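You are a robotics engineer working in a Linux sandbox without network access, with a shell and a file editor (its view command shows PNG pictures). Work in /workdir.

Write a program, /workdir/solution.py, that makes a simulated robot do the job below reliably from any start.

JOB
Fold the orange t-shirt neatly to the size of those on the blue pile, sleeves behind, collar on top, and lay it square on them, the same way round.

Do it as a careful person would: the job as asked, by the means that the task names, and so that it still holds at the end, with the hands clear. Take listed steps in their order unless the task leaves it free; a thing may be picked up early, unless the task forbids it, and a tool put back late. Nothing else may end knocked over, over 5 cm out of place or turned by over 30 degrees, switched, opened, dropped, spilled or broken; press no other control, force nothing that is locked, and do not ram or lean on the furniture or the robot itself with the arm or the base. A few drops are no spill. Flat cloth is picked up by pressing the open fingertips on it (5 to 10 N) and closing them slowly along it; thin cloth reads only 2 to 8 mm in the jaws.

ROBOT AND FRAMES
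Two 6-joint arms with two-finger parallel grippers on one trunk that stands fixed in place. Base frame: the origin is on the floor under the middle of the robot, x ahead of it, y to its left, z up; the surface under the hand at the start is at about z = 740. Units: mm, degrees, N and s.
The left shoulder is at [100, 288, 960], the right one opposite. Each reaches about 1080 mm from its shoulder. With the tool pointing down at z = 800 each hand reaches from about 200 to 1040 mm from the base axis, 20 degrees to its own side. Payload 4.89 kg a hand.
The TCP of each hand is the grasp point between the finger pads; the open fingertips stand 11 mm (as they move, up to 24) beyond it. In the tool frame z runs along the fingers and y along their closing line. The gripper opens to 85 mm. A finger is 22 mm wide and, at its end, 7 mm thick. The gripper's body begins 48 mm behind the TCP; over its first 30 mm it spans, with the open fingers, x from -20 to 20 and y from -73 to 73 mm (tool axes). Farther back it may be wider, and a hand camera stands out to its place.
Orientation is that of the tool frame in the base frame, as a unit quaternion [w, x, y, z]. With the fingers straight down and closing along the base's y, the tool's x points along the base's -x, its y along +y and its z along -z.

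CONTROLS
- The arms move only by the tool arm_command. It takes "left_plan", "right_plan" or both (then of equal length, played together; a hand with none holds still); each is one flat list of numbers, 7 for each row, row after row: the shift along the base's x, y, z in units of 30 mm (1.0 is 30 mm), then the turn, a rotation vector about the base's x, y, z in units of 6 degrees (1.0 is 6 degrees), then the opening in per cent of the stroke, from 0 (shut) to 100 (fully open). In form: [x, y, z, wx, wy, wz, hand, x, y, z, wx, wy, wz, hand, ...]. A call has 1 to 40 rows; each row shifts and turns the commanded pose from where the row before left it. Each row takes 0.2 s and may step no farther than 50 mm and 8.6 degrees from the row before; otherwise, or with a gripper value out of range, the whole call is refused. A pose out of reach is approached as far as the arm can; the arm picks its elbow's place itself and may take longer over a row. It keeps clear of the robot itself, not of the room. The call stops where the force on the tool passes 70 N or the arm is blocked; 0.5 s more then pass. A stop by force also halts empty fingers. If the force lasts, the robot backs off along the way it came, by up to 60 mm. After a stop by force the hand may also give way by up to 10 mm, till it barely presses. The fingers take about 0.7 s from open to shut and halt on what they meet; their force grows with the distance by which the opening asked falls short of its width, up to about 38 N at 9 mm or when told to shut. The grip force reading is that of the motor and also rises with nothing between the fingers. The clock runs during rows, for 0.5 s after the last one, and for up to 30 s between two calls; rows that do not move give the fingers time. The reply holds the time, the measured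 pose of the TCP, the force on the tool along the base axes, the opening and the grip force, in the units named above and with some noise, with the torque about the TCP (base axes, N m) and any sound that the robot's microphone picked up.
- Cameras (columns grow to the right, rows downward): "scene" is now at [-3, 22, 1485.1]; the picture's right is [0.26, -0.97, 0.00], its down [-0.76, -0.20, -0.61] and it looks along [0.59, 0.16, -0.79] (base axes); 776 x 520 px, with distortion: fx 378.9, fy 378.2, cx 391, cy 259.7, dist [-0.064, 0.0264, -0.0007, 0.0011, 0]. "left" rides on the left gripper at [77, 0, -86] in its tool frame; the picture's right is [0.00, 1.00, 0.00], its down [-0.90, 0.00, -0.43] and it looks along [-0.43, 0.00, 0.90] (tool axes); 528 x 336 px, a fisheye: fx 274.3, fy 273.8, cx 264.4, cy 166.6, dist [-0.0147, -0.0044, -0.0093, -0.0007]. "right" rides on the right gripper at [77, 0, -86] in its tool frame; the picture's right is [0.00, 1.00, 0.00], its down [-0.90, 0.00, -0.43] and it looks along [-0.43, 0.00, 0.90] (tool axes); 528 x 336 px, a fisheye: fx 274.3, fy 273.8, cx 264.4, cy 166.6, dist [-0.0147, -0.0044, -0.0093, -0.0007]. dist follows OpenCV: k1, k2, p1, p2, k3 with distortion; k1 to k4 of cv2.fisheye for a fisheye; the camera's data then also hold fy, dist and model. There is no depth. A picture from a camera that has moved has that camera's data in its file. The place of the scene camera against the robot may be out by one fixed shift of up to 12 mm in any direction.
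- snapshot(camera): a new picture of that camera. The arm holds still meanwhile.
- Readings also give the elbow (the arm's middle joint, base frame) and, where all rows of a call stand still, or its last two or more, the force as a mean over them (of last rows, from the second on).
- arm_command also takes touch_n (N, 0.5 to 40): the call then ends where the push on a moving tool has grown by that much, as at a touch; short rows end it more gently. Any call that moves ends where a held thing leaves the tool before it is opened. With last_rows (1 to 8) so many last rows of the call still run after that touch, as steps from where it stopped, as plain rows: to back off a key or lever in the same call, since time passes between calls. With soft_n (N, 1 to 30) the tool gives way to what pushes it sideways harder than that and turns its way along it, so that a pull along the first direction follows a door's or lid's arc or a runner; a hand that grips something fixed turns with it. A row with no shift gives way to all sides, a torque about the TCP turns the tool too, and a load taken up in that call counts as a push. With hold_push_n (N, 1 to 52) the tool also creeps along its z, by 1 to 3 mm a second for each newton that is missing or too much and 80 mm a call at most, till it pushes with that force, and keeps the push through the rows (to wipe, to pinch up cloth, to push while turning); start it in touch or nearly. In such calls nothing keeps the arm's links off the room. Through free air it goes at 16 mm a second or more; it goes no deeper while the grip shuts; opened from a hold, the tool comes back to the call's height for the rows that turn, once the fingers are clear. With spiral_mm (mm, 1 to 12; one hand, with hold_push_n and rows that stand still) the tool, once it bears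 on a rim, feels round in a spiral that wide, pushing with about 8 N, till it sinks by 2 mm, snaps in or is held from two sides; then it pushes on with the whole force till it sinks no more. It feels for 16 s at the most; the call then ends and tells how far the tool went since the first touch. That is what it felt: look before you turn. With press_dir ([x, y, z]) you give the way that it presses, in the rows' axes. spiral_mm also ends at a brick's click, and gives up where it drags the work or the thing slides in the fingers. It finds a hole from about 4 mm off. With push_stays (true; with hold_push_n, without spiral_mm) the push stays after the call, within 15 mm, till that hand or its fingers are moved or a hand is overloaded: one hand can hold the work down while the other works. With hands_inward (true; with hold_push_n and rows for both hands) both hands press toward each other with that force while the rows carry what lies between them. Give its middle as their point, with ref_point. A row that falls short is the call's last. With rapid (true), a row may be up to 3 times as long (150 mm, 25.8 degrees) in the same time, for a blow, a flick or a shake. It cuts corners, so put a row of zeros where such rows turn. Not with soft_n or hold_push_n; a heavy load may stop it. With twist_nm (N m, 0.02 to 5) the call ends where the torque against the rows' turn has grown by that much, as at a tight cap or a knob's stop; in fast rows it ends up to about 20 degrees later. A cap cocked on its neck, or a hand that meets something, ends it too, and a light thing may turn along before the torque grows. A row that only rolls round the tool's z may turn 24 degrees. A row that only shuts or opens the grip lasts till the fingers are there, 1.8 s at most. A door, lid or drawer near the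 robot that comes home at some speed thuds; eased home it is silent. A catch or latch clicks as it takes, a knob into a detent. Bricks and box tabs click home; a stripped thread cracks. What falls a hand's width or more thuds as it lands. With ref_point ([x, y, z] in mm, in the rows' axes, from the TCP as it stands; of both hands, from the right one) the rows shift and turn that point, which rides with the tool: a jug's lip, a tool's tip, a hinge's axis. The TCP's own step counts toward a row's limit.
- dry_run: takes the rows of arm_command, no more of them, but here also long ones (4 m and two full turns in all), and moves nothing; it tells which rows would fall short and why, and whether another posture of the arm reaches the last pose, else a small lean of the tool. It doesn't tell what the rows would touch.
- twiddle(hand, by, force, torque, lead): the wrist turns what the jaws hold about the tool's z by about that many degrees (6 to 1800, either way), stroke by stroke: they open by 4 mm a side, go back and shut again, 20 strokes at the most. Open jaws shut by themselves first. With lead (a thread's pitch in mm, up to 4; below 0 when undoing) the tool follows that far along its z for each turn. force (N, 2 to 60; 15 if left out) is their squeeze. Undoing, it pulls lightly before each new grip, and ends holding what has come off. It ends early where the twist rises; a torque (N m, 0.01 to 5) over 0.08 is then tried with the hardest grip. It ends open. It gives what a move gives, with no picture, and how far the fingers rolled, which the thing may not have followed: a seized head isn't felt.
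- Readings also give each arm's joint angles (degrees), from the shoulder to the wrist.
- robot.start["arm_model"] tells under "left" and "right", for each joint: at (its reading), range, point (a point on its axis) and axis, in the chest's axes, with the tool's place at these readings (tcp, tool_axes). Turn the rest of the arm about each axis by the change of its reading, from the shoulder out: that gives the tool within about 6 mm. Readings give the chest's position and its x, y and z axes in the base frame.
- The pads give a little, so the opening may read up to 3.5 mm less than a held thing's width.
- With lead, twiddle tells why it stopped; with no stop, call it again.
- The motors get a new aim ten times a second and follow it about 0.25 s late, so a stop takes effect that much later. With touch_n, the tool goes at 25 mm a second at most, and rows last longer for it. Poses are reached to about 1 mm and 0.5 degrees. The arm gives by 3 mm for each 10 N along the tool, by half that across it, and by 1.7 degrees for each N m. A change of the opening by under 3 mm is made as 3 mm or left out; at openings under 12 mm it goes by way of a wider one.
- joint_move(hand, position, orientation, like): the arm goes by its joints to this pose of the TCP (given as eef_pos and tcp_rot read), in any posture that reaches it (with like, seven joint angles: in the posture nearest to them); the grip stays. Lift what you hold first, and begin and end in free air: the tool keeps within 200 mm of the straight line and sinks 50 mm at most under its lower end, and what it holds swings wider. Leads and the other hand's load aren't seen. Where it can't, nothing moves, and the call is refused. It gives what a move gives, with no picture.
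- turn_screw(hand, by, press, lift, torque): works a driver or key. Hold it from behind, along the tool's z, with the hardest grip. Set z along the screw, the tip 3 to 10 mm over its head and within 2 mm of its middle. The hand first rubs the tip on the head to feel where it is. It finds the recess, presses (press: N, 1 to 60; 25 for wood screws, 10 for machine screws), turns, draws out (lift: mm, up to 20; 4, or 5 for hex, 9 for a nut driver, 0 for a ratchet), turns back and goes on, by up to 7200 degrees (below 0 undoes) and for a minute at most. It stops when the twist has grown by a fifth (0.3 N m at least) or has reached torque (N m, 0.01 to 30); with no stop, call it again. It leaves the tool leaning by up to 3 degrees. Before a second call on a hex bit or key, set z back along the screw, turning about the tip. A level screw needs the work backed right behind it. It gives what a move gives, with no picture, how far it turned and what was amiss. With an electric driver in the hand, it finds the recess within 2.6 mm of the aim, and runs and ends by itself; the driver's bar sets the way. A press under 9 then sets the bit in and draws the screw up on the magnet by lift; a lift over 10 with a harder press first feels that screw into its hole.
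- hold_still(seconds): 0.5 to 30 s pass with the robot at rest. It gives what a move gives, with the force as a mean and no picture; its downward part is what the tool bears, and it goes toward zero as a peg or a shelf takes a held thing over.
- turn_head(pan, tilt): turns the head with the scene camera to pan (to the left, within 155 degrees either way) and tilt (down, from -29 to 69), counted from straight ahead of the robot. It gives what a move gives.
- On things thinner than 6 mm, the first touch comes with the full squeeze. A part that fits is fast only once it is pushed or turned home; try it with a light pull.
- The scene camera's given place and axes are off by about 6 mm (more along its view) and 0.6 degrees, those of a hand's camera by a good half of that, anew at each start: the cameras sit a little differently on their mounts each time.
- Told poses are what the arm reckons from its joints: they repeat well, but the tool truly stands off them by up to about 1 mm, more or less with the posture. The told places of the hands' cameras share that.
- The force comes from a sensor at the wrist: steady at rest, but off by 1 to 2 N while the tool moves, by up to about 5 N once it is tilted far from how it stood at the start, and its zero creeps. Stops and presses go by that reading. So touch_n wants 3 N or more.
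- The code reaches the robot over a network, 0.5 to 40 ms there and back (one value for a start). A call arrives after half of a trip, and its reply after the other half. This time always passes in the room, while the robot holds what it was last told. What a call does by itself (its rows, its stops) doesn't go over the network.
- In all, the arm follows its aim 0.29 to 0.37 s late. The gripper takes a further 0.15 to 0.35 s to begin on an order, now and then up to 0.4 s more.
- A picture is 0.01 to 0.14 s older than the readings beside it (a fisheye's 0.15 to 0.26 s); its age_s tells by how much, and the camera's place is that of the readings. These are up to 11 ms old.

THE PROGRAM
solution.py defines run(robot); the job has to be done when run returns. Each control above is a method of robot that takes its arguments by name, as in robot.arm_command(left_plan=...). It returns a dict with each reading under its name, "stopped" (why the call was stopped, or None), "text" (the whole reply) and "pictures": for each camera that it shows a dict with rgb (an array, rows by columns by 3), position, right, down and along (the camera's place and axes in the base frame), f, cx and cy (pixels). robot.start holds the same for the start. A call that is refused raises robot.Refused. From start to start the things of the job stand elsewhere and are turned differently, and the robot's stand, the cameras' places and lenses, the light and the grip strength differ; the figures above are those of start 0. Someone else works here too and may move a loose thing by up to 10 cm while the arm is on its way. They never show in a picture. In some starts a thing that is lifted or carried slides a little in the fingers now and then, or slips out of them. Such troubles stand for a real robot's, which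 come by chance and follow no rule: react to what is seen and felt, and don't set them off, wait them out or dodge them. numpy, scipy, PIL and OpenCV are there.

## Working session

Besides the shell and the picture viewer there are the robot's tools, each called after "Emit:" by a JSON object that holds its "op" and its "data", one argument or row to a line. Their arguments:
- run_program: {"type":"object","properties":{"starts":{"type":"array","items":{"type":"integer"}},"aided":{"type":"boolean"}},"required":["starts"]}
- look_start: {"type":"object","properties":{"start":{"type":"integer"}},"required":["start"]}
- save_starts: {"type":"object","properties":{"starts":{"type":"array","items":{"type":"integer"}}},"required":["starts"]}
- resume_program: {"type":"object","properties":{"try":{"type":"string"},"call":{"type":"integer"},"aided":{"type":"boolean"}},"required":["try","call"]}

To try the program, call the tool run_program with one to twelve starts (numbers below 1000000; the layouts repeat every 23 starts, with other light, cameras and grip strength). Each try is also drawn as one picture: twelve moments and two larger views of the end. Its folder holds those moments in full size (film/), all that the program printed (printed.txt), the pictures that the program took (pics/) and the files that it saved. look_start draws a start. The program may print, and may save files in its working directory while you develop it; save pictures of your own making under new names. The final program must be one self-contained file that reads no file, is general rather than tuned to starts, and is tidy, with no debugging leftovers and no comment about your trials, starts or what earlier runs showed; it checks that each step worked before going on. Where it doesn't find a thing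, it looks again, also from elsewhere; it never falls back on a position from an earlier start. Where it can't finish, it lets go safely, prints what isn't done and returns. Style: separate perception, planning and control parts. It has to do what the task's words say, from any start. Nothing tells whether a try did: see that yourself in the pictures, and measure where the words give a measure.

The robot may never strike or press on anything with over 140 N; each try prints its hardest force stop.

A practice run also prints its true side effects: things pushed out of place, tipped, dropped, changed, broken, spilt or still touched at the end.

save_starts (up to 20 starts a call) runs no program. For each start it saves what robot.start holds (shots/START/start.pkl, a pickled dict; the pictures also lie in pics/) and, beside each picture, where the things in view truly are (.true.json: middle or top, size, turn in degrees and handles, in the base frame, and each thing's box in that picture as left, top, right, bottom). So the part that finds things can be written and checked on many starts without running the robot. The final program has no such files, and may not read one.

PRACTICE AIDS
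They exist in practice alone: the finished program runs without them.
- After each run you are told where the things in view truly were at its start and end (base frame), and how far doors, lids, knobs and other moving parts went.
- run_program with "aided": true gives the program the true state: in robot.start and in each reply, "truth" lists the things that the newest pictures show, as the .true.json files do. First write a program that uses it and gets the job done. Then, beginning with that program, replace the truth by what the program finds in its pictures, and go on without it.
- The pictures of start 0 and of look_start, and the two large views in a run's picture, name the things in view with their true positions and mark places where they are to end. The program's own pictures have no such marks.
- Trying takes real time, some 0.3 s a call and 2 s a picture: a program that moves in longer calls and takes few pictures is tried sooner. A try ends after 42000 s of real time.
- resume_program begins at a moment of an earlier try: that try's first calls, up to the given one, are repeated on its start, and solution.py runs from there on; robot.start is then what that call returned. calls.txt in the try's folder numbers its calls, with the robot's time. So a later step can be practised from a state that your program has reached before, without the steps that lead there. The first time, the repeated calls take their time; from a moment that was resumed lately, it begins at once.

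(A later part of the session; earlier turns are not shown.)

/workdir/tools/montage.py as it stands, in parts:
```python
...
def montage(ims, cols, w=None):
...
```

View /workdir/view/m1.png

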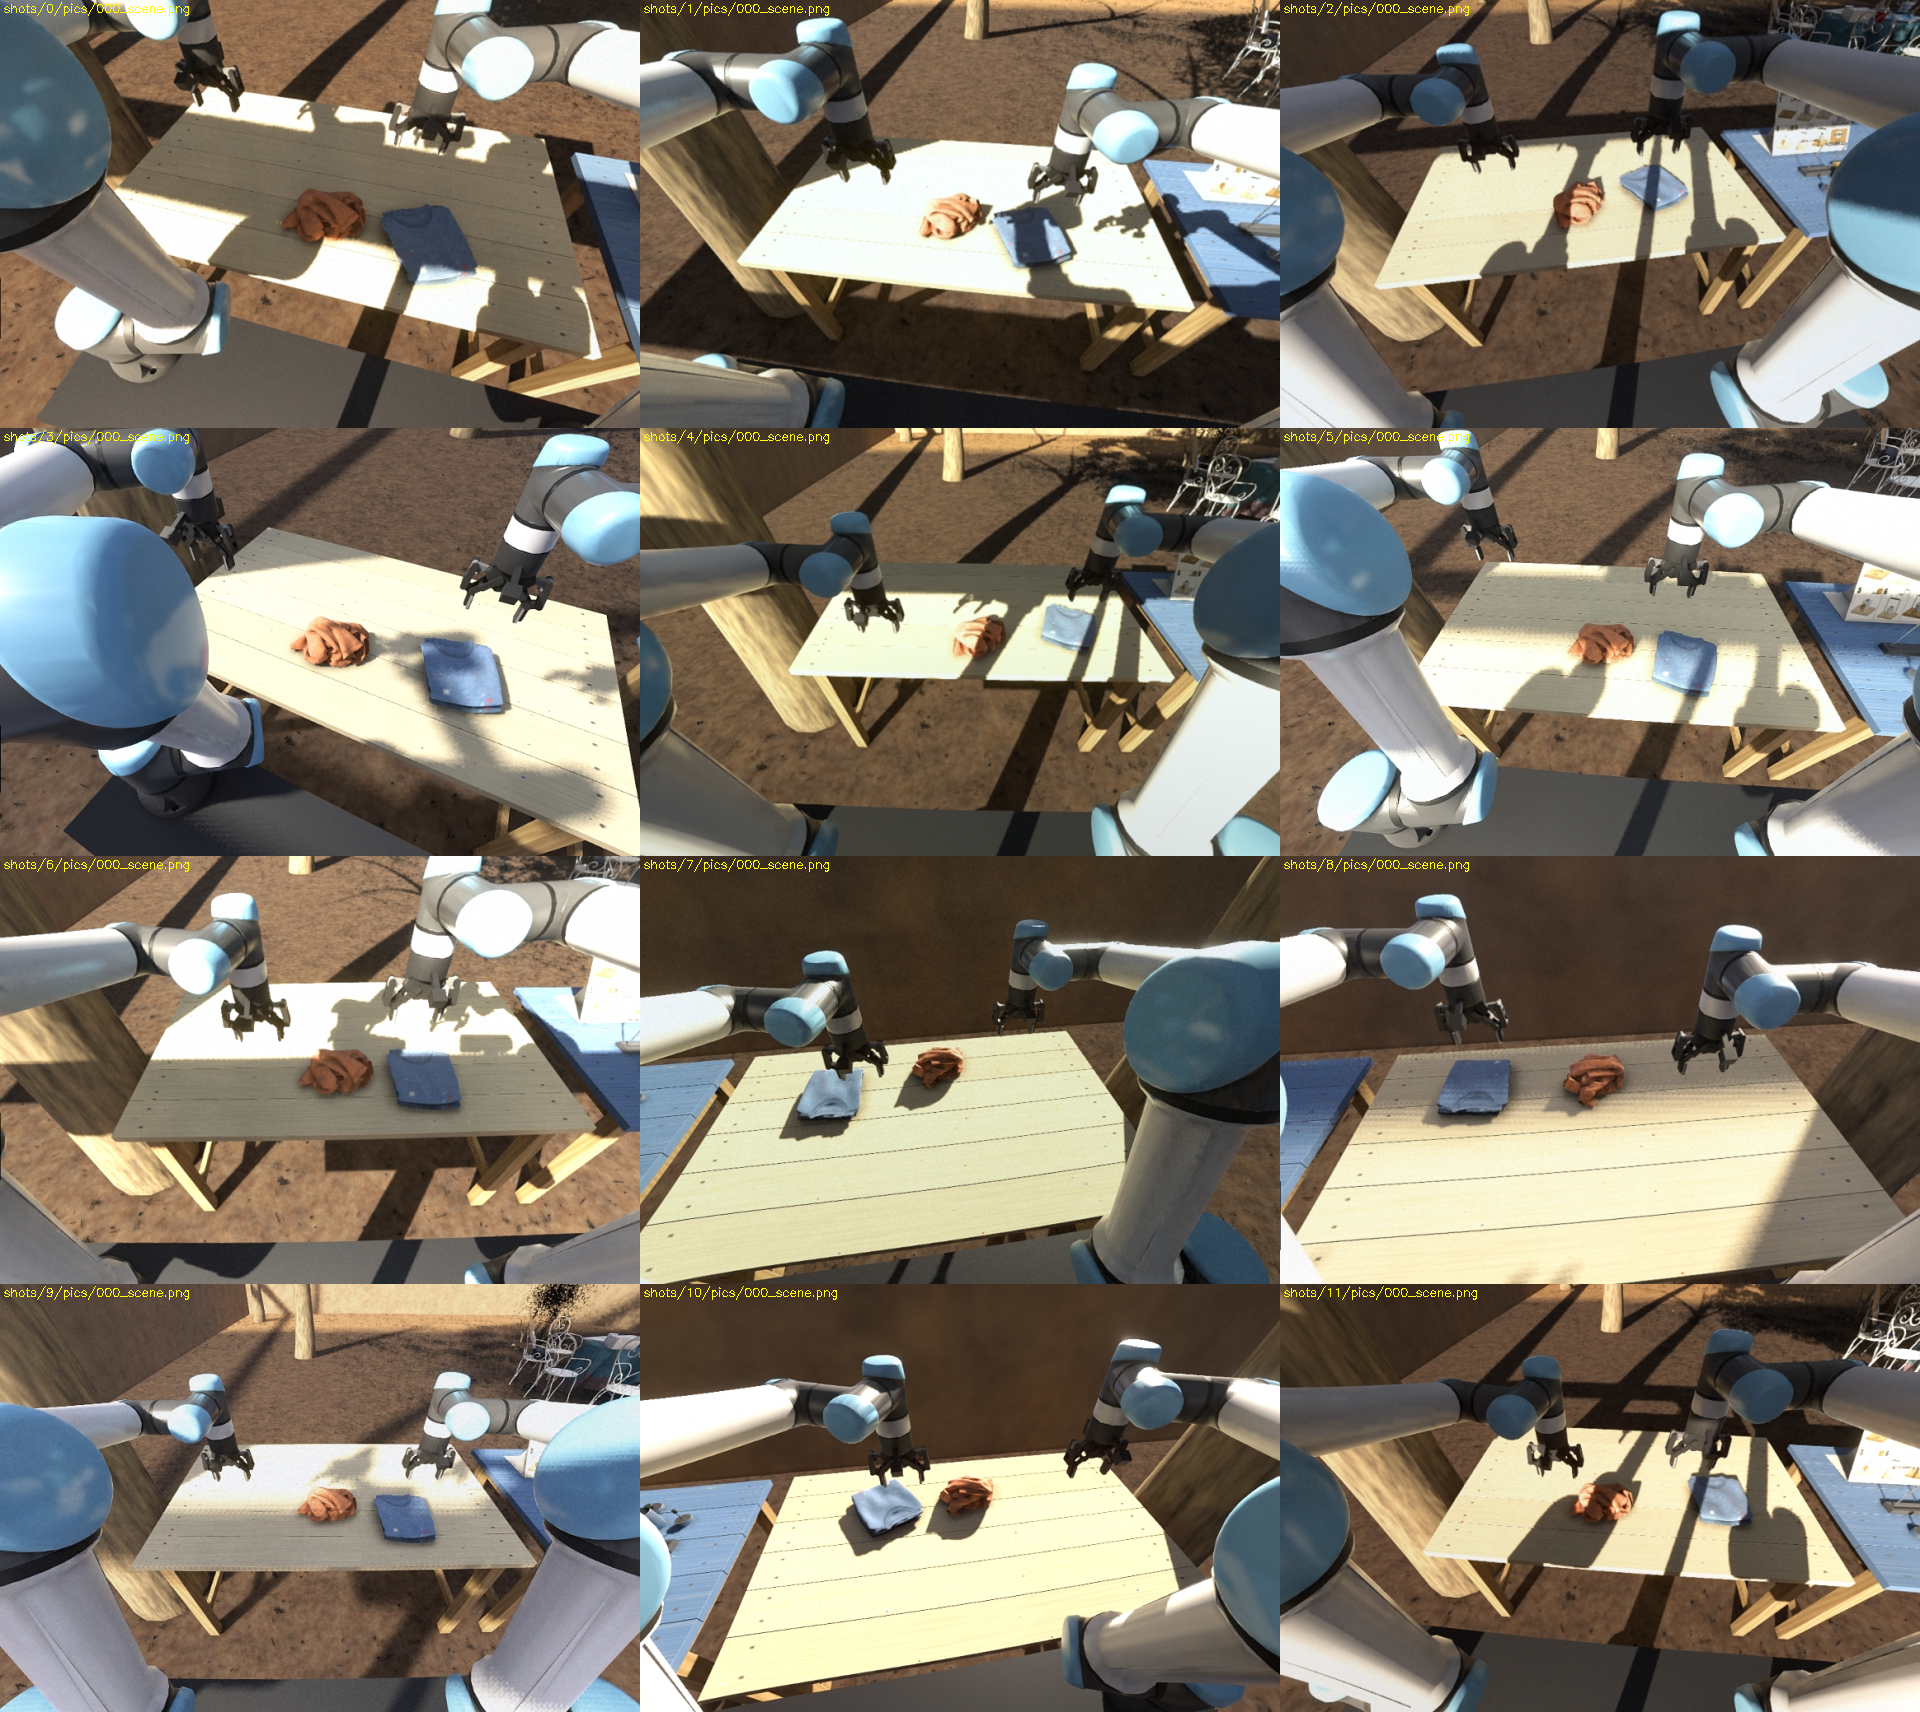

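View /workdir/view/m2.png

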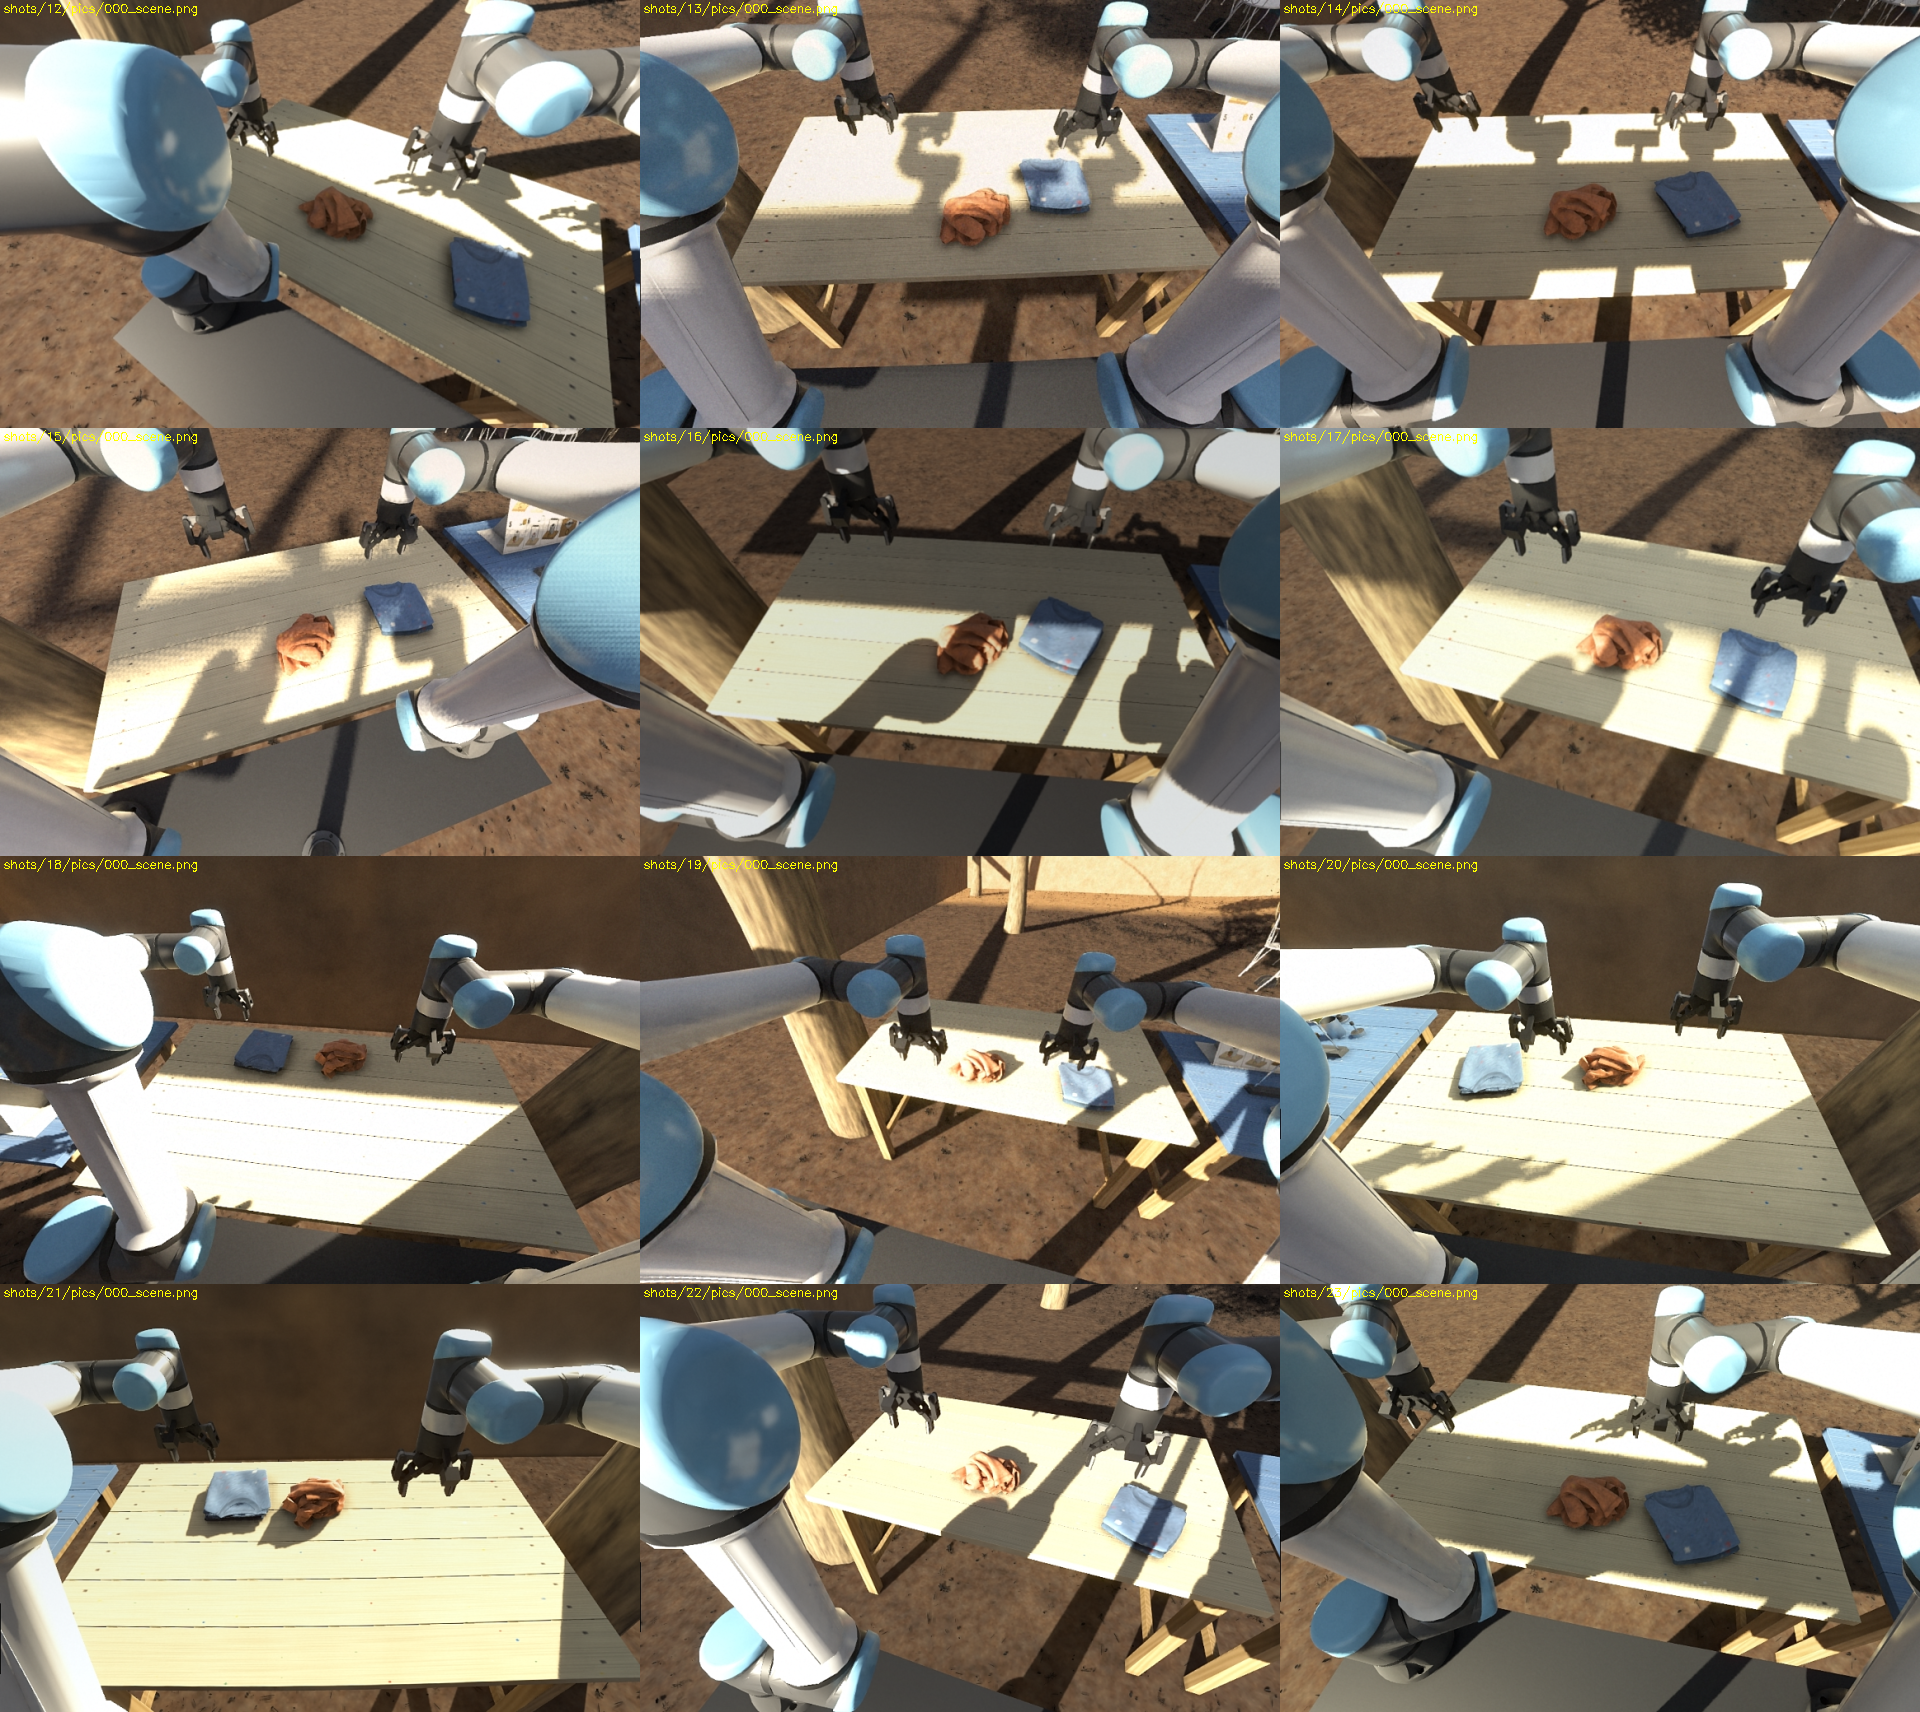

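```bash
cd /workdir; cat > tools/geo.py <<'EOF'
import numpy as np, cv2, json
def load(path):
    c=json.load(open(path.replace('.png','.json')))
    for k in ('position','right','down','along','dist'): c[k]=np.array(c[k],float)
    c['rgb']=cv2.imread(path)[:,:,::-1].copy()
    return c
def project(c,P):
    P=np.asarray(P,float); d=P-c['position']
    x=d@c['right']; y=d@c['down']; z=d@c['along']
    k=c['dist']
    if c['model']=='fisheye':
        r=np.hypot(x,y); th=np.arctan2(r,z); t2=th*th
        td=th*(1+t2*(k[0]+t2*(k[1]+t2*(k[2]+t2*k[3]))))
        s=td/np.maximum(r,1e-9); u=x*s; v=y*s; ok=th<1.25
    else:
        zz=np.maximum(z,1e-6); a=x/zz; b=y/zz; r2=a*a+b*b
        g=1+r2*(k[0]+r2*(k[1]+r2*k[4]))
        u=a*g+2*k[2]*a*b+k[3]*(r2+2*a*a); v=b*g+k[2]*(r2+2*b*b)+2*k[3]*a*b; ok=(z>0)&(r2<3)
    uv=np.stack([u*c['f']+c['cx'],v*c['fy']+c['cy']],-1)
    uv[~ok]=-1000
    return uv
def ortho(c,x0,x1,y0,y1,z,res=2.):
    xs=np.arange(x1,x0,-res); ys=np.arange(y1,y0,-res)
    X,Y=np.meshgrid(xs,ys,indexing='ij')
    uv=project(c,np.stack([X,Y,np.full_like(X,z)],-1)).astype(np.float32)
    return cv2.remap(c['rgb'],uv[...,0],uv[...,1],cv2.INTER_CUBIC)
EOF
python3 - <<'EOF'
import sys; sys.path.insert(0,'tools')
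from geo import *; from montage import montage
ims=[]
for i in [0,5,13,14,15,7,10,19]:
    c=load(f'shots/{i}/pics/000_scene.png'); ims.append(ortho(c,100,1400,-900,900,740,3)[:,:,::-1])
cv2.imwrite('view/o.png',montage(ims,3))
ims=[]
for i,cam in [(0,'right'),(5,'right'),(14,'right'),(6,'right')]:
    c=load(f'shots/{i}/pics/000_{cam}.png'); t=json.load(open(f'shots/{i}/pics/000_scene.true.json'))['things'][1]['centre']
    ims.append(ortho(c,t[0]-180,t[0]+180,t[1]-180,t[1]+480,781,0.8)[:,:,::-1])
cv2.imwrite('view/o2.png',montage(ims,2))
EOF
```

```text
(no output)
```

View /workdir/view/o.png

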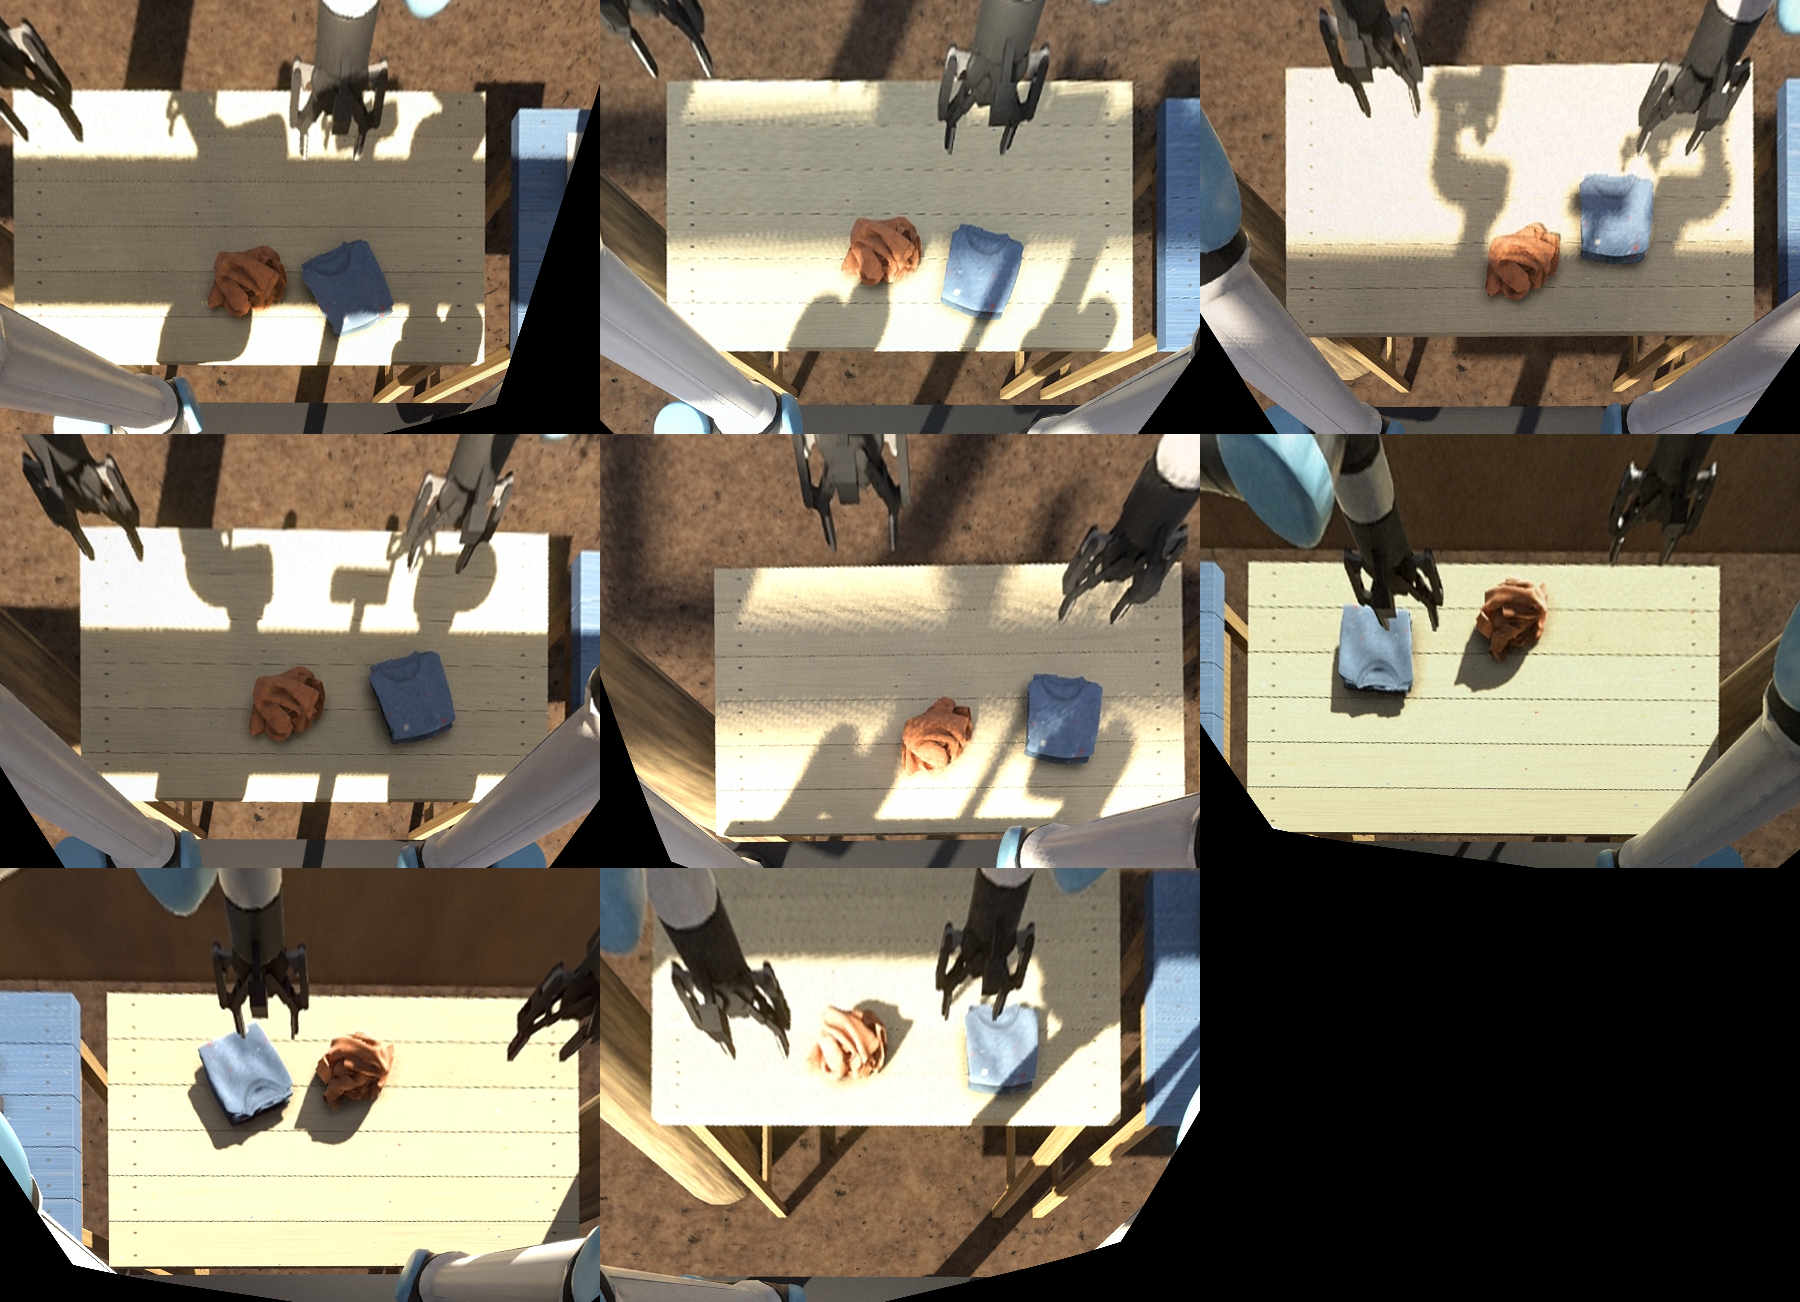

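View /workdir/view/o2.png

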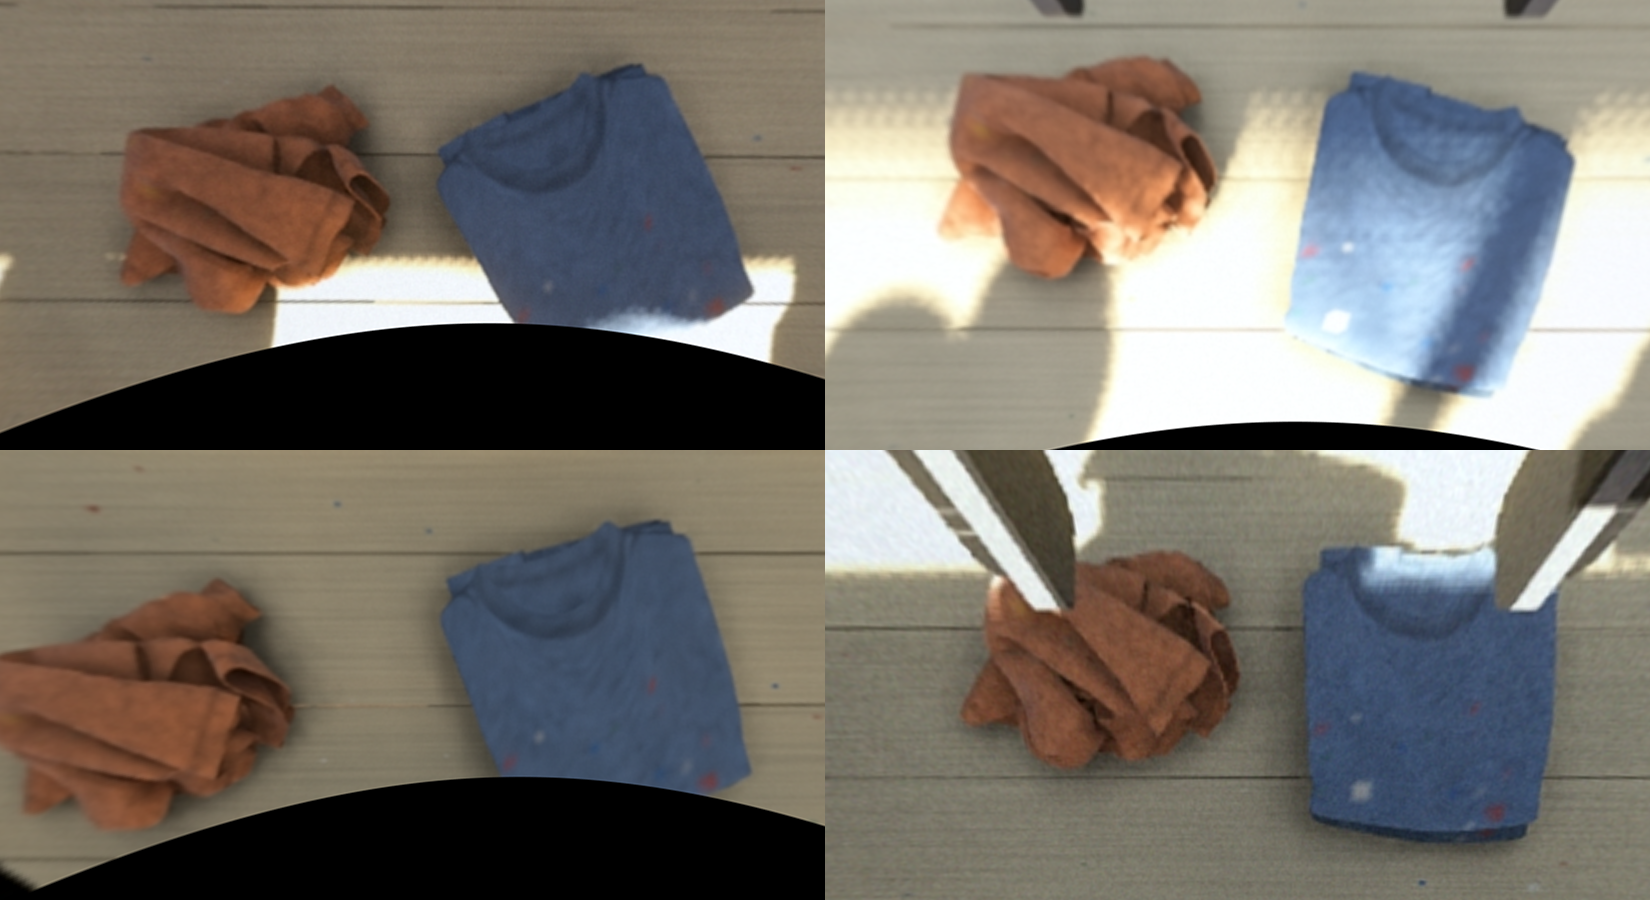

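```bash
cd /workdir; mkdir -p src; cat > src/exp_base.py <<'EOF'
import numpy as np, cv2, time, os, sys
from scipy.spatial.transform import Rotation as Rot, Slerp
HANDS=('left','right')
def down(yaw=0.):
    return Rot.from_euler('z',yaw,degrees=True)*Rot.from_quat([0,1,0,0])
class Arms:
    def __init__(s,robot):
        s.r=robot; s.last=robot.start; s.grip={h:(100. if robot.start[h+'_gripper_width']>80 else (0. if robot.start[h+'_gripper_width']<15 else robot.start[h+'_gripper_width']/0.85)) for h in HANDS}
    def pos(s,h): return np.array(s.last[h+'_eef_pos'],float)
    def rot(s,h):
        q=s.last[h+'_tcp_rot']; return Rot.from_quat([q[1],q[2],q[3],q[0]])
    def rep(s,tag=''):
        l=s.last
        print(tag,'t',l['time_s'],'wall %.0f'%(time.time()-T0),l['stopped'],*[f"| {h[0]} {l[h+'_eef_pos']} F{l[h+'_wrist_force']} w{l[h+'_gripper_width']} g{l[h+'_grasp_force']}" for h in HANDS],flush=True)
        if 'truth' in l:
            th=l['truth']; th=th['things'] if isinstance(th,dict) else th
            for t in th:
                if 'orange' in t['name']: print('     ',{k:v for k,v in t.items() if k not in('name','box','corners')})
    def move(s,step=45.,turn=8.,wait=0,**kw):
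        """kw: left=[(pos,rot,grip),...]"""
        ways={h:kw.pop(h) for h in HANDS if h in kw}
        ways={h:(w if isinstance(w,list) else [w]) for h,w in ways.items()}
        cur={h:(s.pos(h),s.rot(h),s.grip[h]) for h in ways}
        rows={h:[] for h in ways}
        for k in range(max(len(w) for w in ways.values())):
            d={}
            for h,w in ways.items():
                p,r,g=(tuple(w[k])+(None,None))[:3] if k<len(w) else (None,None,None)
                p=cur[h][0] if p is None else np.array(p,float); r=cur[h][1] if r is None else r; g=cur[h][2] if g is None else g
                d[h]=(p-cur[h][0],(r*cur[h][1].inv()).as_rotvec(degrees=True),g); cur[h]=(p,r,g)
            n=int(max(1,*[np.ceil(max(np.linalg.norm(a)/step,np.linalg.norm(b)/turn)) for a,b,_ in d.values()]))
            for h,(a,b,g) in d.items(): rows[h]+=[[*(a/n/30),*(b/n/6),g]]*n
        for h in ways: rows[h]+=[[0]*6+[cur[h][2]]]*wait; s.grip[h]=cur[h][2]
        return s.rows(rows,**kw)
    def rows(s,rows,**kw):
        n=len(next(iter(rows.values())))
        for i in range(0,n,40):
            s.last=s.r.arm_command(**{h+'_plan':[float(v) for r in rr[i:i+40] for v in r] for h,rr in rows.items()},**kw)
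            if s.last['stopped']: break
        for h in rows: s.grip[h]=rows[h][-1][6]
        return s.last
    def snap(s,c):
        s.last=s.r.snapshot(camera=c); return s.last['pictures'][c]
T0=time.time()
EOF
cat > src/e1.py <<'EOF'
def run(robot):
    print(os.getcwd(), os.listdir('.'), sys.version)
    A=Arms(robot); A.rep('start')
    A.move(left=((522,150,900),down(0),60),right=((450,-400,1050),down(0)));A.rep('above')
    print(A.last['text']); print(A.last['pictures'].keys())
    A.move(left=((522,150,790),));A.rep('down')
    A.move(left=((522,150,750),),touch_n=6);A.rep('touch')
    A.move(left=(None,None,0),wait=2);A.rep('shut')
    A.move(left=((600,150,1350),),wait=3);A.rep('up')
    A.last=robot.turn_head(pan=10,tilt=35);A.rep('head')
    A.snap('scene');A.rep('snap')
    A.last=robot.hold_still(seconds=2);A.rep('still')
    A.snap('scene');A.rep('snap')
EOF
cat src/exp_base.py src/e1.py > solution.py
```

```text
(no output)
```

Emit:
{"op": "run_program", "data": {
  "starts": [0],
  "aided": true
}}

```text
start 0: the program crashed; ended at 14 s after 7 calls; force stops 0; side effects: pupil tee is still touched; picture: runs/003_start0/film.png
truly, at the start (base frame, mm): orange t-shirt middle [522.0, 150.0, 770.0], its own corners (two of the hem, then the upper outer ends) [[450.0, 184.0, 742.0], [506.0, 124.0, 745.0], [494.0, 68.0, 741.0], [485.0, 248.0, 741.0]], the middle of its top edge [615.0, 107.0, 749.0], 18% lying open; folded t-shirt middle [503.0, -134.0, 771.0], turned -64.0 degrees; folded t-shirt middle [505.0, -141.0, 750.0], turned -66.0 degrees
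truly, at the end (base frame, mm): orange t-shirt middle [594.0, 162.0, 1165.0], its own corners (two of the hem, then the upper outer ends) [[508.0, 137.0, 1188.0], [573.0, 121.0, 1231.0], [673.0, 132.0, 1066.0], [514.0, 196.0, 987.0]], the middle of its top edge [627.0, 173.0, 977.0], 11% lying open; folded t-shirt middle [503.0, -134.0, 771.0], turned -64.0 degrees; folded t-shirt middle [505.0, -141.0, 750.0], turned -66.0 degrees
 g0.1 | r [450.1, -399.4, 1049.8] F[0.3, -0.1, -0.2] w85.3 g0.2
      {'centre': [523.0, 149.0, 760.0], 'top_z': 799.0, 'own_corners': [[450.0, 184.0, 742.0], [505.0, 123.0, 743.0], [495.0, 68.0, 741.0], [485.0, 248.0, 741.0]], 'lies_open': 0.18, 'neck': [616.0, 106.0, 751.0]}
touch t 5.2 wall 84 stopped in row 1 (left hand): the force on the tool changed by as much as was asked; the commanded pose now lies on the row's line, as far along as the tool got | l [522.7, 150.4, 783.0] F[0.0, -0.8, 5.0] w51.7 g0.7 | r [450.1, -399.5, 1049.8] F[0.3, 0.4, -0.4] w85.3 g0.0
      {'centre': [524.0, 149.0, 758.0], 'top_z': 794.0, 'own_corners': [[450.0, 184.0, 742.0], [506.0, 123.0, 743.0], [495.0, 68.0, 741.0], [485.0, 248.0, 741.0]], 'lies_open': 0.18, 'neck': [618.0, 105.0, 752.0]}
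shut t 8.7 wall 230 None | l [521.7, 150.1, 784.2] F[-0.7, 0.4, 8.3] w8.4 g34.1 | r [449.9, -399.4, 1049.9] F[0.3, 0.3, -0.4] w85.3 g0.1
      {'centre': [524.0, 151.0, 758.0], 'top_z': 799.0, 'own_corners': [[450.0, 185.0, 742.0], [506.0, 123.0, 743.0], [495.0, 68.0, 741.0], [485.0, 248.0, 741.0]], 'lies_open': 0.18, 'neck': [618.0, 105.0, 751.0]}
up t 12.6 wall 330 None | l [599.9, 151.2, 1347.3] F[0.0, 0.4, -1.3] w8.0 g32.7 | r [450.1, -399.4, 1049.8] F[0.4, 0.3, -0.3] w85.3 g0.0
      {'centre': [595.0, 162.0, 1165.0], 'top_z': 1348.0, 'own_corners': [[509.0, 135.0, 1188.0], [574.0, 121.0, 1231.0], [676.0, 133.0, 1067.0], [517.0, 197.0, 986.0]], 'lies_open': 0.11, 'neck': [630.0, 173.0, 977.0]}
head t 13.8 wall 355 None | l [599.9, 151.2, 1347.3] F[0.1, 0.3, -1.2] w8.0 g32.6 | r [450.1, -399.4, 1049.8] F[0.4, 0.2, -0.2] w85.3 g0.0
      {'centre': [594.0, 162.0, 1165.0], 'top_z': 1348.0, 'own_corners': [[508.0, 137.0, 1188.0], [573.0, 121.0, 1231.0], [673.0, 132.0, 1066.0], [514.0, 196.0, 987.0]], 'lies_open': 0.11, 'neck': [627.0, 174.0, 977.0]}
Traceback (most recent call last):
  File "solution.py", line 55, in run
    A.snap('scene');A.rep('snap')
                    ~~~~~^^^^^^^^
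  File "solution.py", line 14, in rep
    print(tag,'t',l['time_s'],'wall %.0f'%(time.time()-T0),l['stopped'],*[f"| {h[0]} {l[h+'_eef_pos']} F{l[h+'_wrist_force']} w{l[h+'_gripper_width']} g{l[h+'_grasp_force']}" for h in HANDS],flush=True)
                  ~^^^^^^^^^^
KeyError: 'time_s'
```

```bash
cd /workdir; ls -la --time-style=full-iso runs/* runs/003_start0/*; cat runs/003_start0/calls.txt; cut -c1-400 runs/003_start0/printed.txt | head -50; ls -la --time-style=full-iso shots/0/ shots/11 shots/12 shots/24 view
```

```text
-rw-r--r-- 1 agent agent     138 1970-01-01 00:00:00.000000000 +0000 runs/003_start0/calls.txt
-rw-r--r-- 1 agent agent 1294232 1970-01-01 00:00:00.000000000 +0000 runs/003_start0/film.png
-rw-r--r-- 1 agent agent    4295 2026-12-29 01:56:26.356806012 +0000 runs/003_start0/printed.txt
-rw-r--r-- 1 agent agent    3218 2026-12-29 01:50:27.933026393 +0000 runs/003_start0/solution.py

runs/003_start0:
total 1296
drwxr-xr-x 4 agent agent    4096 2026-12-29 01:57:36.384808966 +0000 .
drwxr-xr-x 3 agent agent    4096 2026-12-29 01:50:27.924790894 +0000 ..
-rw-r--r-- 1 agent agent     138 1970-01-01 00:00:00.000000000 +0000 calls.txt
drwxr-xr-x 2 agent agent    4096 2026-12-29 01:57:36.368808965 +0000 film
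-rw-r--r-- 1 agent agent 1294232 1970-01-01 00:00:00.000000000 +0000 film.png
drwxr-xr-x 2 agent agent    4096 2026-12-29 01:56:26.343584278 +0000 pics
-rw-r--r-- 1 agent agent    4295 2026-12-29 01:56:26.356806012 +0000 printed.txt
-rw-r--r-- 1 agent agent    3218 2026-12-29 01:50:27.933026393 +0000 solution.py

runs/003_start0/film:
total 3648
drwxr-xr-x 2 agent agent   4096 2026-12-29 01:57:36.368808965 +0000 .
drwxr-xr-x 4 agent agent   4096 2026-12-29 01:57:36.384808966 +0000 ..
-rw-r--r-- 1 agent agent 307098 1970-01-01 00:00:00.000000000 +0000 00_0s.png
-rw-r--r-- 1 agent agent 307098 1970-01-01 00:00:00.000000000 +0000 01_0s.png
-rw-r--r-- 1 agent agent 297347 1970-01-01 00:00:00.000000000 +0000 02_5s.png
-rw-r--r-- 1 agent agent 297347 1970-01-01 00:00:00.000000000 +0000 03_5s.png
-rw-r--r-- 1 agent agent 297347 1970-01-01 00:00:00.000000000 +0000 04_5s.png
-rw-r--r-- 1 agent agent 296374 1970-01-01 00:00:00.000000000 +0000 05_13s.png
-rw-r--r-- 1 agent agent 296374 1970-01-01 00:00:00.000000000 +0000 06_13s.png
-rw-r--r-- 1 agent agent 321763 1970-01-01 00:00:00.000000000 +0000 07_14s.png
-rw-r--r-- 1 agent agent 321763 1970-01-01 00:00:00.000000000 +0000 08_14s.png
-rw-r--r-- 1 agent agent 321763 1970-01-01 00:00:00.000000000 +0000 09_14s.png
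-rw-r--r-- 1 agent agent 321332 1970-01-01 00:00:00.000000000 +0000 10_14s.png
-rw-r--r-- 1 agent agent 321332 1970-01-01 00:00:00.000000000 +0000 11_14s.png

runs/003_start0/pics:
total 1776
drwxr-xr-x 2 agent agent   4096 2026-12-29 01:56:26.343584278 +0000 .
drwxr-xr-x 4 agent agent   4096 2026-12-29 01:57:36.384808966 +0000 ..
-rw-r--r-- 1 agent agent    268 1970-01-01 00:00:00.000000000 +0000 000_left.json
-rw-r--r-- 1 agent agent 273519 1970-01-01 00:00:00.000000000 +0000 000_left.png
-rw-r--r-- 1 agent agent    272 1970-01-01 00:00:00.000000000 +0000 000_right.json
-rw-r--r-- 1 agent agent 245476 1970-01-01 00:00:00.000000000 +0000 000_right.png
-rw-r--r-- 1 agent agent    272 1970-01-01 00:00:00.000000000 +0000 000_scene.json
-rw-r--r-- 1 agent agent 634784 1970-01-01 00:00:00.000000000 +0000 000_scene.png
-rw-r--r-- 1 agent agent    269 1970-01-01 00:00:00.000000000 +0000 009_scene.json
-rw-r--r-- 1 agent agent 637319 1970-01-01 00:00:00.000000000 +0000 009_scene.png
1 2.5 s arm_command
2 3.8 s arm_command
3 5.2 s arm_command
4 8.7 s arm_command
5 12.6 s arm_command
6 13.8 s turn_head
7 13.8 s snapshot
/workdir/runs/003_start0 ['.link', 'solution.py', 'printed.txt', 'pics'] 3.13.15 (main, Aug  5 2026, 12:25:43) [GCC 15.3.0]
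start t 0.0 wall 0 None | l [540.2, 423.7, 1071.3] F[0.0, 0.0, 0.0] w85.3 g0.1 | r [559.1, -47.0, 1032.2] F[0.0, 0.0, 0.0] w85.3 g0.1
      {'centre': [522.0, 150.0, 770.0], 'top_z': 828.0, 'own_corners': [[450.0, 184.0, 742.0], [506.0, 124.0, 745.0], [494.0, 68.0, 741.0], [485.0, 248.0, 741.0]], 'lies_open': 0.18, 'neck': [615.0, 107.0, 749.0]}
above t 2.5 wall 6 None | l [522.2, 149.5, 899.9] F[-0.3, -0.2, -0.3] w51.2 g0.0 | r [450.1, -399.3, 1049.8] F[0.1, -0.3, -0.1] w85.3 g0.0
      {'centre': [522.0, 150.0, 770.0], 'top_z': 828.0, 'own_corners': [[450.0, 184.0, 742.0], [506.0, 124.0, 745.0], [494.0, 68.0, 741.0], [485.0, 248.0, 741.0]], 'lies_open': 0.18, 'neck': [615.0, 107.0, 749.0]}
time_s: 2.5
left_eef_pos: [522.2, 149.5, 899.9]
left_tcp_rot: [0.0, 0.0, 1.0, 0.001]
left_wrist_force: [-0.3, -0.2, -0.3]
left_moment: [0.01, -0.03, 0.01]
left_gripper_width: 51.2
left_grasp_force: 0.0
left_joint angles: [15.8, 13.8, 0.0, 112.2, 126.0, 90.1, 15.8]
left_elbow: [156.1, 385.0, 1373.2]
right_eef_pos: [450.1, -399.3, 1049.8]
right_tcp_rot: [0.001, 0.001, 1.0, 0.003]
right_wrist_force: [0.1, -0.3, -0.1]
right_moment: [0.04, 0.02, -0.02]
right_gripper_width: 85.3
right_grasp_force: 0.0
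right_joint angles: [-17.2, -16.1, 0.0, 117.4, 101.3, 89.7, -17.1]
right_elbow: [-51.2, -378.0, 1367.9]
left joints allow a turn about the tool's z of: [190.0, -160.0]
right joints allow a turn about the tool's z of: [190.0, -150.0]
chest position: [0.0, -0.0, 960.0]
chest axes: [[1.0, -0.0001, -0.0001], [0.0001, 1.0, 0.0001], [0.0001, -0.0001, 1.0]]
head pan, tilt: [14.9, 52.2]
dict_keys([])
down t 3.8 wall 29 None | l [521.9, 150.0, 791.8] F[-0.1, 0.3, 3.4] w51.7 g0.1 | r [450.1, -399.4, 1049.8] F[0.3, -0.1, -0.2] w85.3 g0.2
      {'centre': [523.0, 149.0, 760.0], 'top_z': 799.0, 'own_corners': [[450.0, 184.0, 742.0], [505.0, 123.0, 743.0], [495.0, 68.0, 741.0], [485.0, 248.0, 741.0]], 'lies_open': 0.18, 'neck': [616.0, 106.0, 751.0]}
touch t 5.2 wall 84 stopped in row 1 (left hand): the force on the tool changed by as much as was asked; the commanded pose now lies on the row's line, as far along as the tool got | l [522.7, 150.4, 783.0] F[0.0, -0.8, 5.0] w51.7 g0.7 | r [450.1, -399.5, 1049.8] F[0.3, 0.4, -0.4] w85.3 g0.0
      {'centre': [524.0, 149.0, 758.0], 'top_z': 794.0, 'own_corners': [[450.0, 184.0, 742.0], [506.0, 123.0, 743.0], [495.0, 68.0, 741.0], [485.0, 248.0, 741.0]], 'lies_open': 0.18, 'neck': [618.0, 105.0, 752.0]}
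shut t 8.7 wall 230 None | l [521.7, 150.1, 784.2] F[-0.7, 0.4, 8.3] w8.4 g34.1 | r [449.9, -399.4, 1049.9] F[0.3, 0.3, -0.4] w85.3 g0.1
      {'centre': [524.0, 151.0, 758.0], 'top_z': 799.0, 'own_corners': [[450.0, 185.0, 742.0], [506.0, 123.0, 743.0], [495.0, 68.0, 741.0], [485.0, 248.0, 741.0]], 'lies_open': 0.18, 'neck': [618.0, 105.0, 751.0]}
up t 12.6 wall 330 None | l [599.9, 151.2, 1347.3] F[0.0, 0.4, -1.3] w8.0 g32.7 | r [450.1, -399.4, 1049.8] F[0.4, 0.3, -0.3] w85.3 g0.0
      {'centre': [595.0, 162.0, 1165.0], 'top_z': 1348.0, 'own_corners': [[509.0, 135.0, 1188.0], [574.0, 121.0, 1231.0], [676.0, 133.0, 1067.0], [517.0, 197.0, 986.0]], 'lies_open': 0.11, 'neck': [630.0, 173.0, 977.0]}
head t 13.8 wall 355 None | l [599.9, 151.2, 1347.3] F[0.1, 0.3, -1.2] w8.0 g32.6 | r [450.1, -399.4, 1049.8] F[0.4, 0.2, -0.2] w85.3 g0.0
      {'centre': [594.0, 162.0, 1165.0], 'top_z': 1348.0, 'own_corners': [[508.0, 137.0, 1188.0], [573.0, 121.0, 1231.0], [673.0, 132.0, 1066.0], [514.0, 196.0, 987.0]], 'lies_open': 0.11, 'neck': [627.0, 174.0, 977.0]}
Traceback (most recent call last):
  File "solution.py", line 55, in run
    A.snap('scene');A.rep('snap')
                    ~~~~~^^^^^^^^
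  File "solution.py", line 14, in rep
    print(tag,'t',l['time_s'],'wall %.0f'%(time.time()-T0),l['stopped'],*[f"| {h[0]} {l[h+'_eef_pos']} F{l[h+'_wrist_force']} w{l[h+'_gripper_width']} g{l[h+'_grasp_force']}" for h in HANDS],flush=True)
                  ~^^^^^^^^^^
KeyError: 'time_s'
shots/0/:
total 2240
drwxr-xr-x  3 agent agent    4096 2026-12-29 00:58:28.624659327 +0000 .
drwxr-xr-x 27 agent agent    4096 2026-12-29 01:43:52.380774211 +0000 ..
drwxr-xr-x  2 agent agent    4096 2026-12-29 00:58:28.332659315 +0000 pics
-rw-r--r--  1 agent agent 2280042 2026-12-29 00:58:28.606508339 +0000 start.pkl

shots/11:
total 2240
drwxr-xr-x  3 agent agent    4096 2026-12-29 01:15:21.832702063 +0000 .
drwxr-xr-x 27 agent agent    4096 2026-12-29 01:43:52.380774211 +0000 ..
drwxr-xr-x  2 agent agent    4096 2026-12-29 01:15:21.708702057 +0000 pics
-rw-r--r--  1 agent agent 2280030 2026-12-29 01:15:21.819386964 +0000 start.pkl

shots/12:
total 2240
drwxr-xr-x  3 agent agent    4096 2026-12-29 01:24:35.592725419 +0000 .
drwxr-xr-x 27 agent agent    4096 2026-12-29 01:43:52.380774211 +0000 ..
drwxr-xr-x  2 agent agent    4096 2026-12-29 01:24:35.428725412 +0000 pics
-rw-r--r--  1 agent agent 2280041 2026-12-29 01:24:35.571269658 +0000 start.pkl

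shots/24:
total 2240
drwxr-xr-x  3 agent agent    4096 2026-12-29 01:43:52.784774228 +0000 .
drwxr-xr-x 27 agent agent    4096 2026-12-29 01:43:52.380774211 +0000 ..
drwxr-xr-x  2 agent agent    4096 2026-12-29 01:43:52.616774221 +0000 pics
-rw-r--r--  1 agent agent 2280039 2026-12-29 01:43:52.768774227 +0000 start.pkl

view:
total 13952
drwxr-xr-x 2 agent agent    4096 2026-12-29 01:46:35.852781106 +0000 .
drwxr-xr-x 9 agent agent    4096 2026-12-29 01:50:27.924790894 +0000 ..
-rw-r--r-- 1 agent agent 4947925 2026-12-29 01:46:08.880779968 +0000 m1.png
-rw-r--r-- 1 agent agent 4809820 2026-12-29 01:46:09.256779984 +0000 m2.png
-rw-r--r-- 1 agent agent 3208594 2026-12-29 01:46:35.716781100 +0000 o.png
-rw-r--r-- 1 agent agent 1305146 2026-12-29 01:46:35.892781107 +0000 o2.png
```

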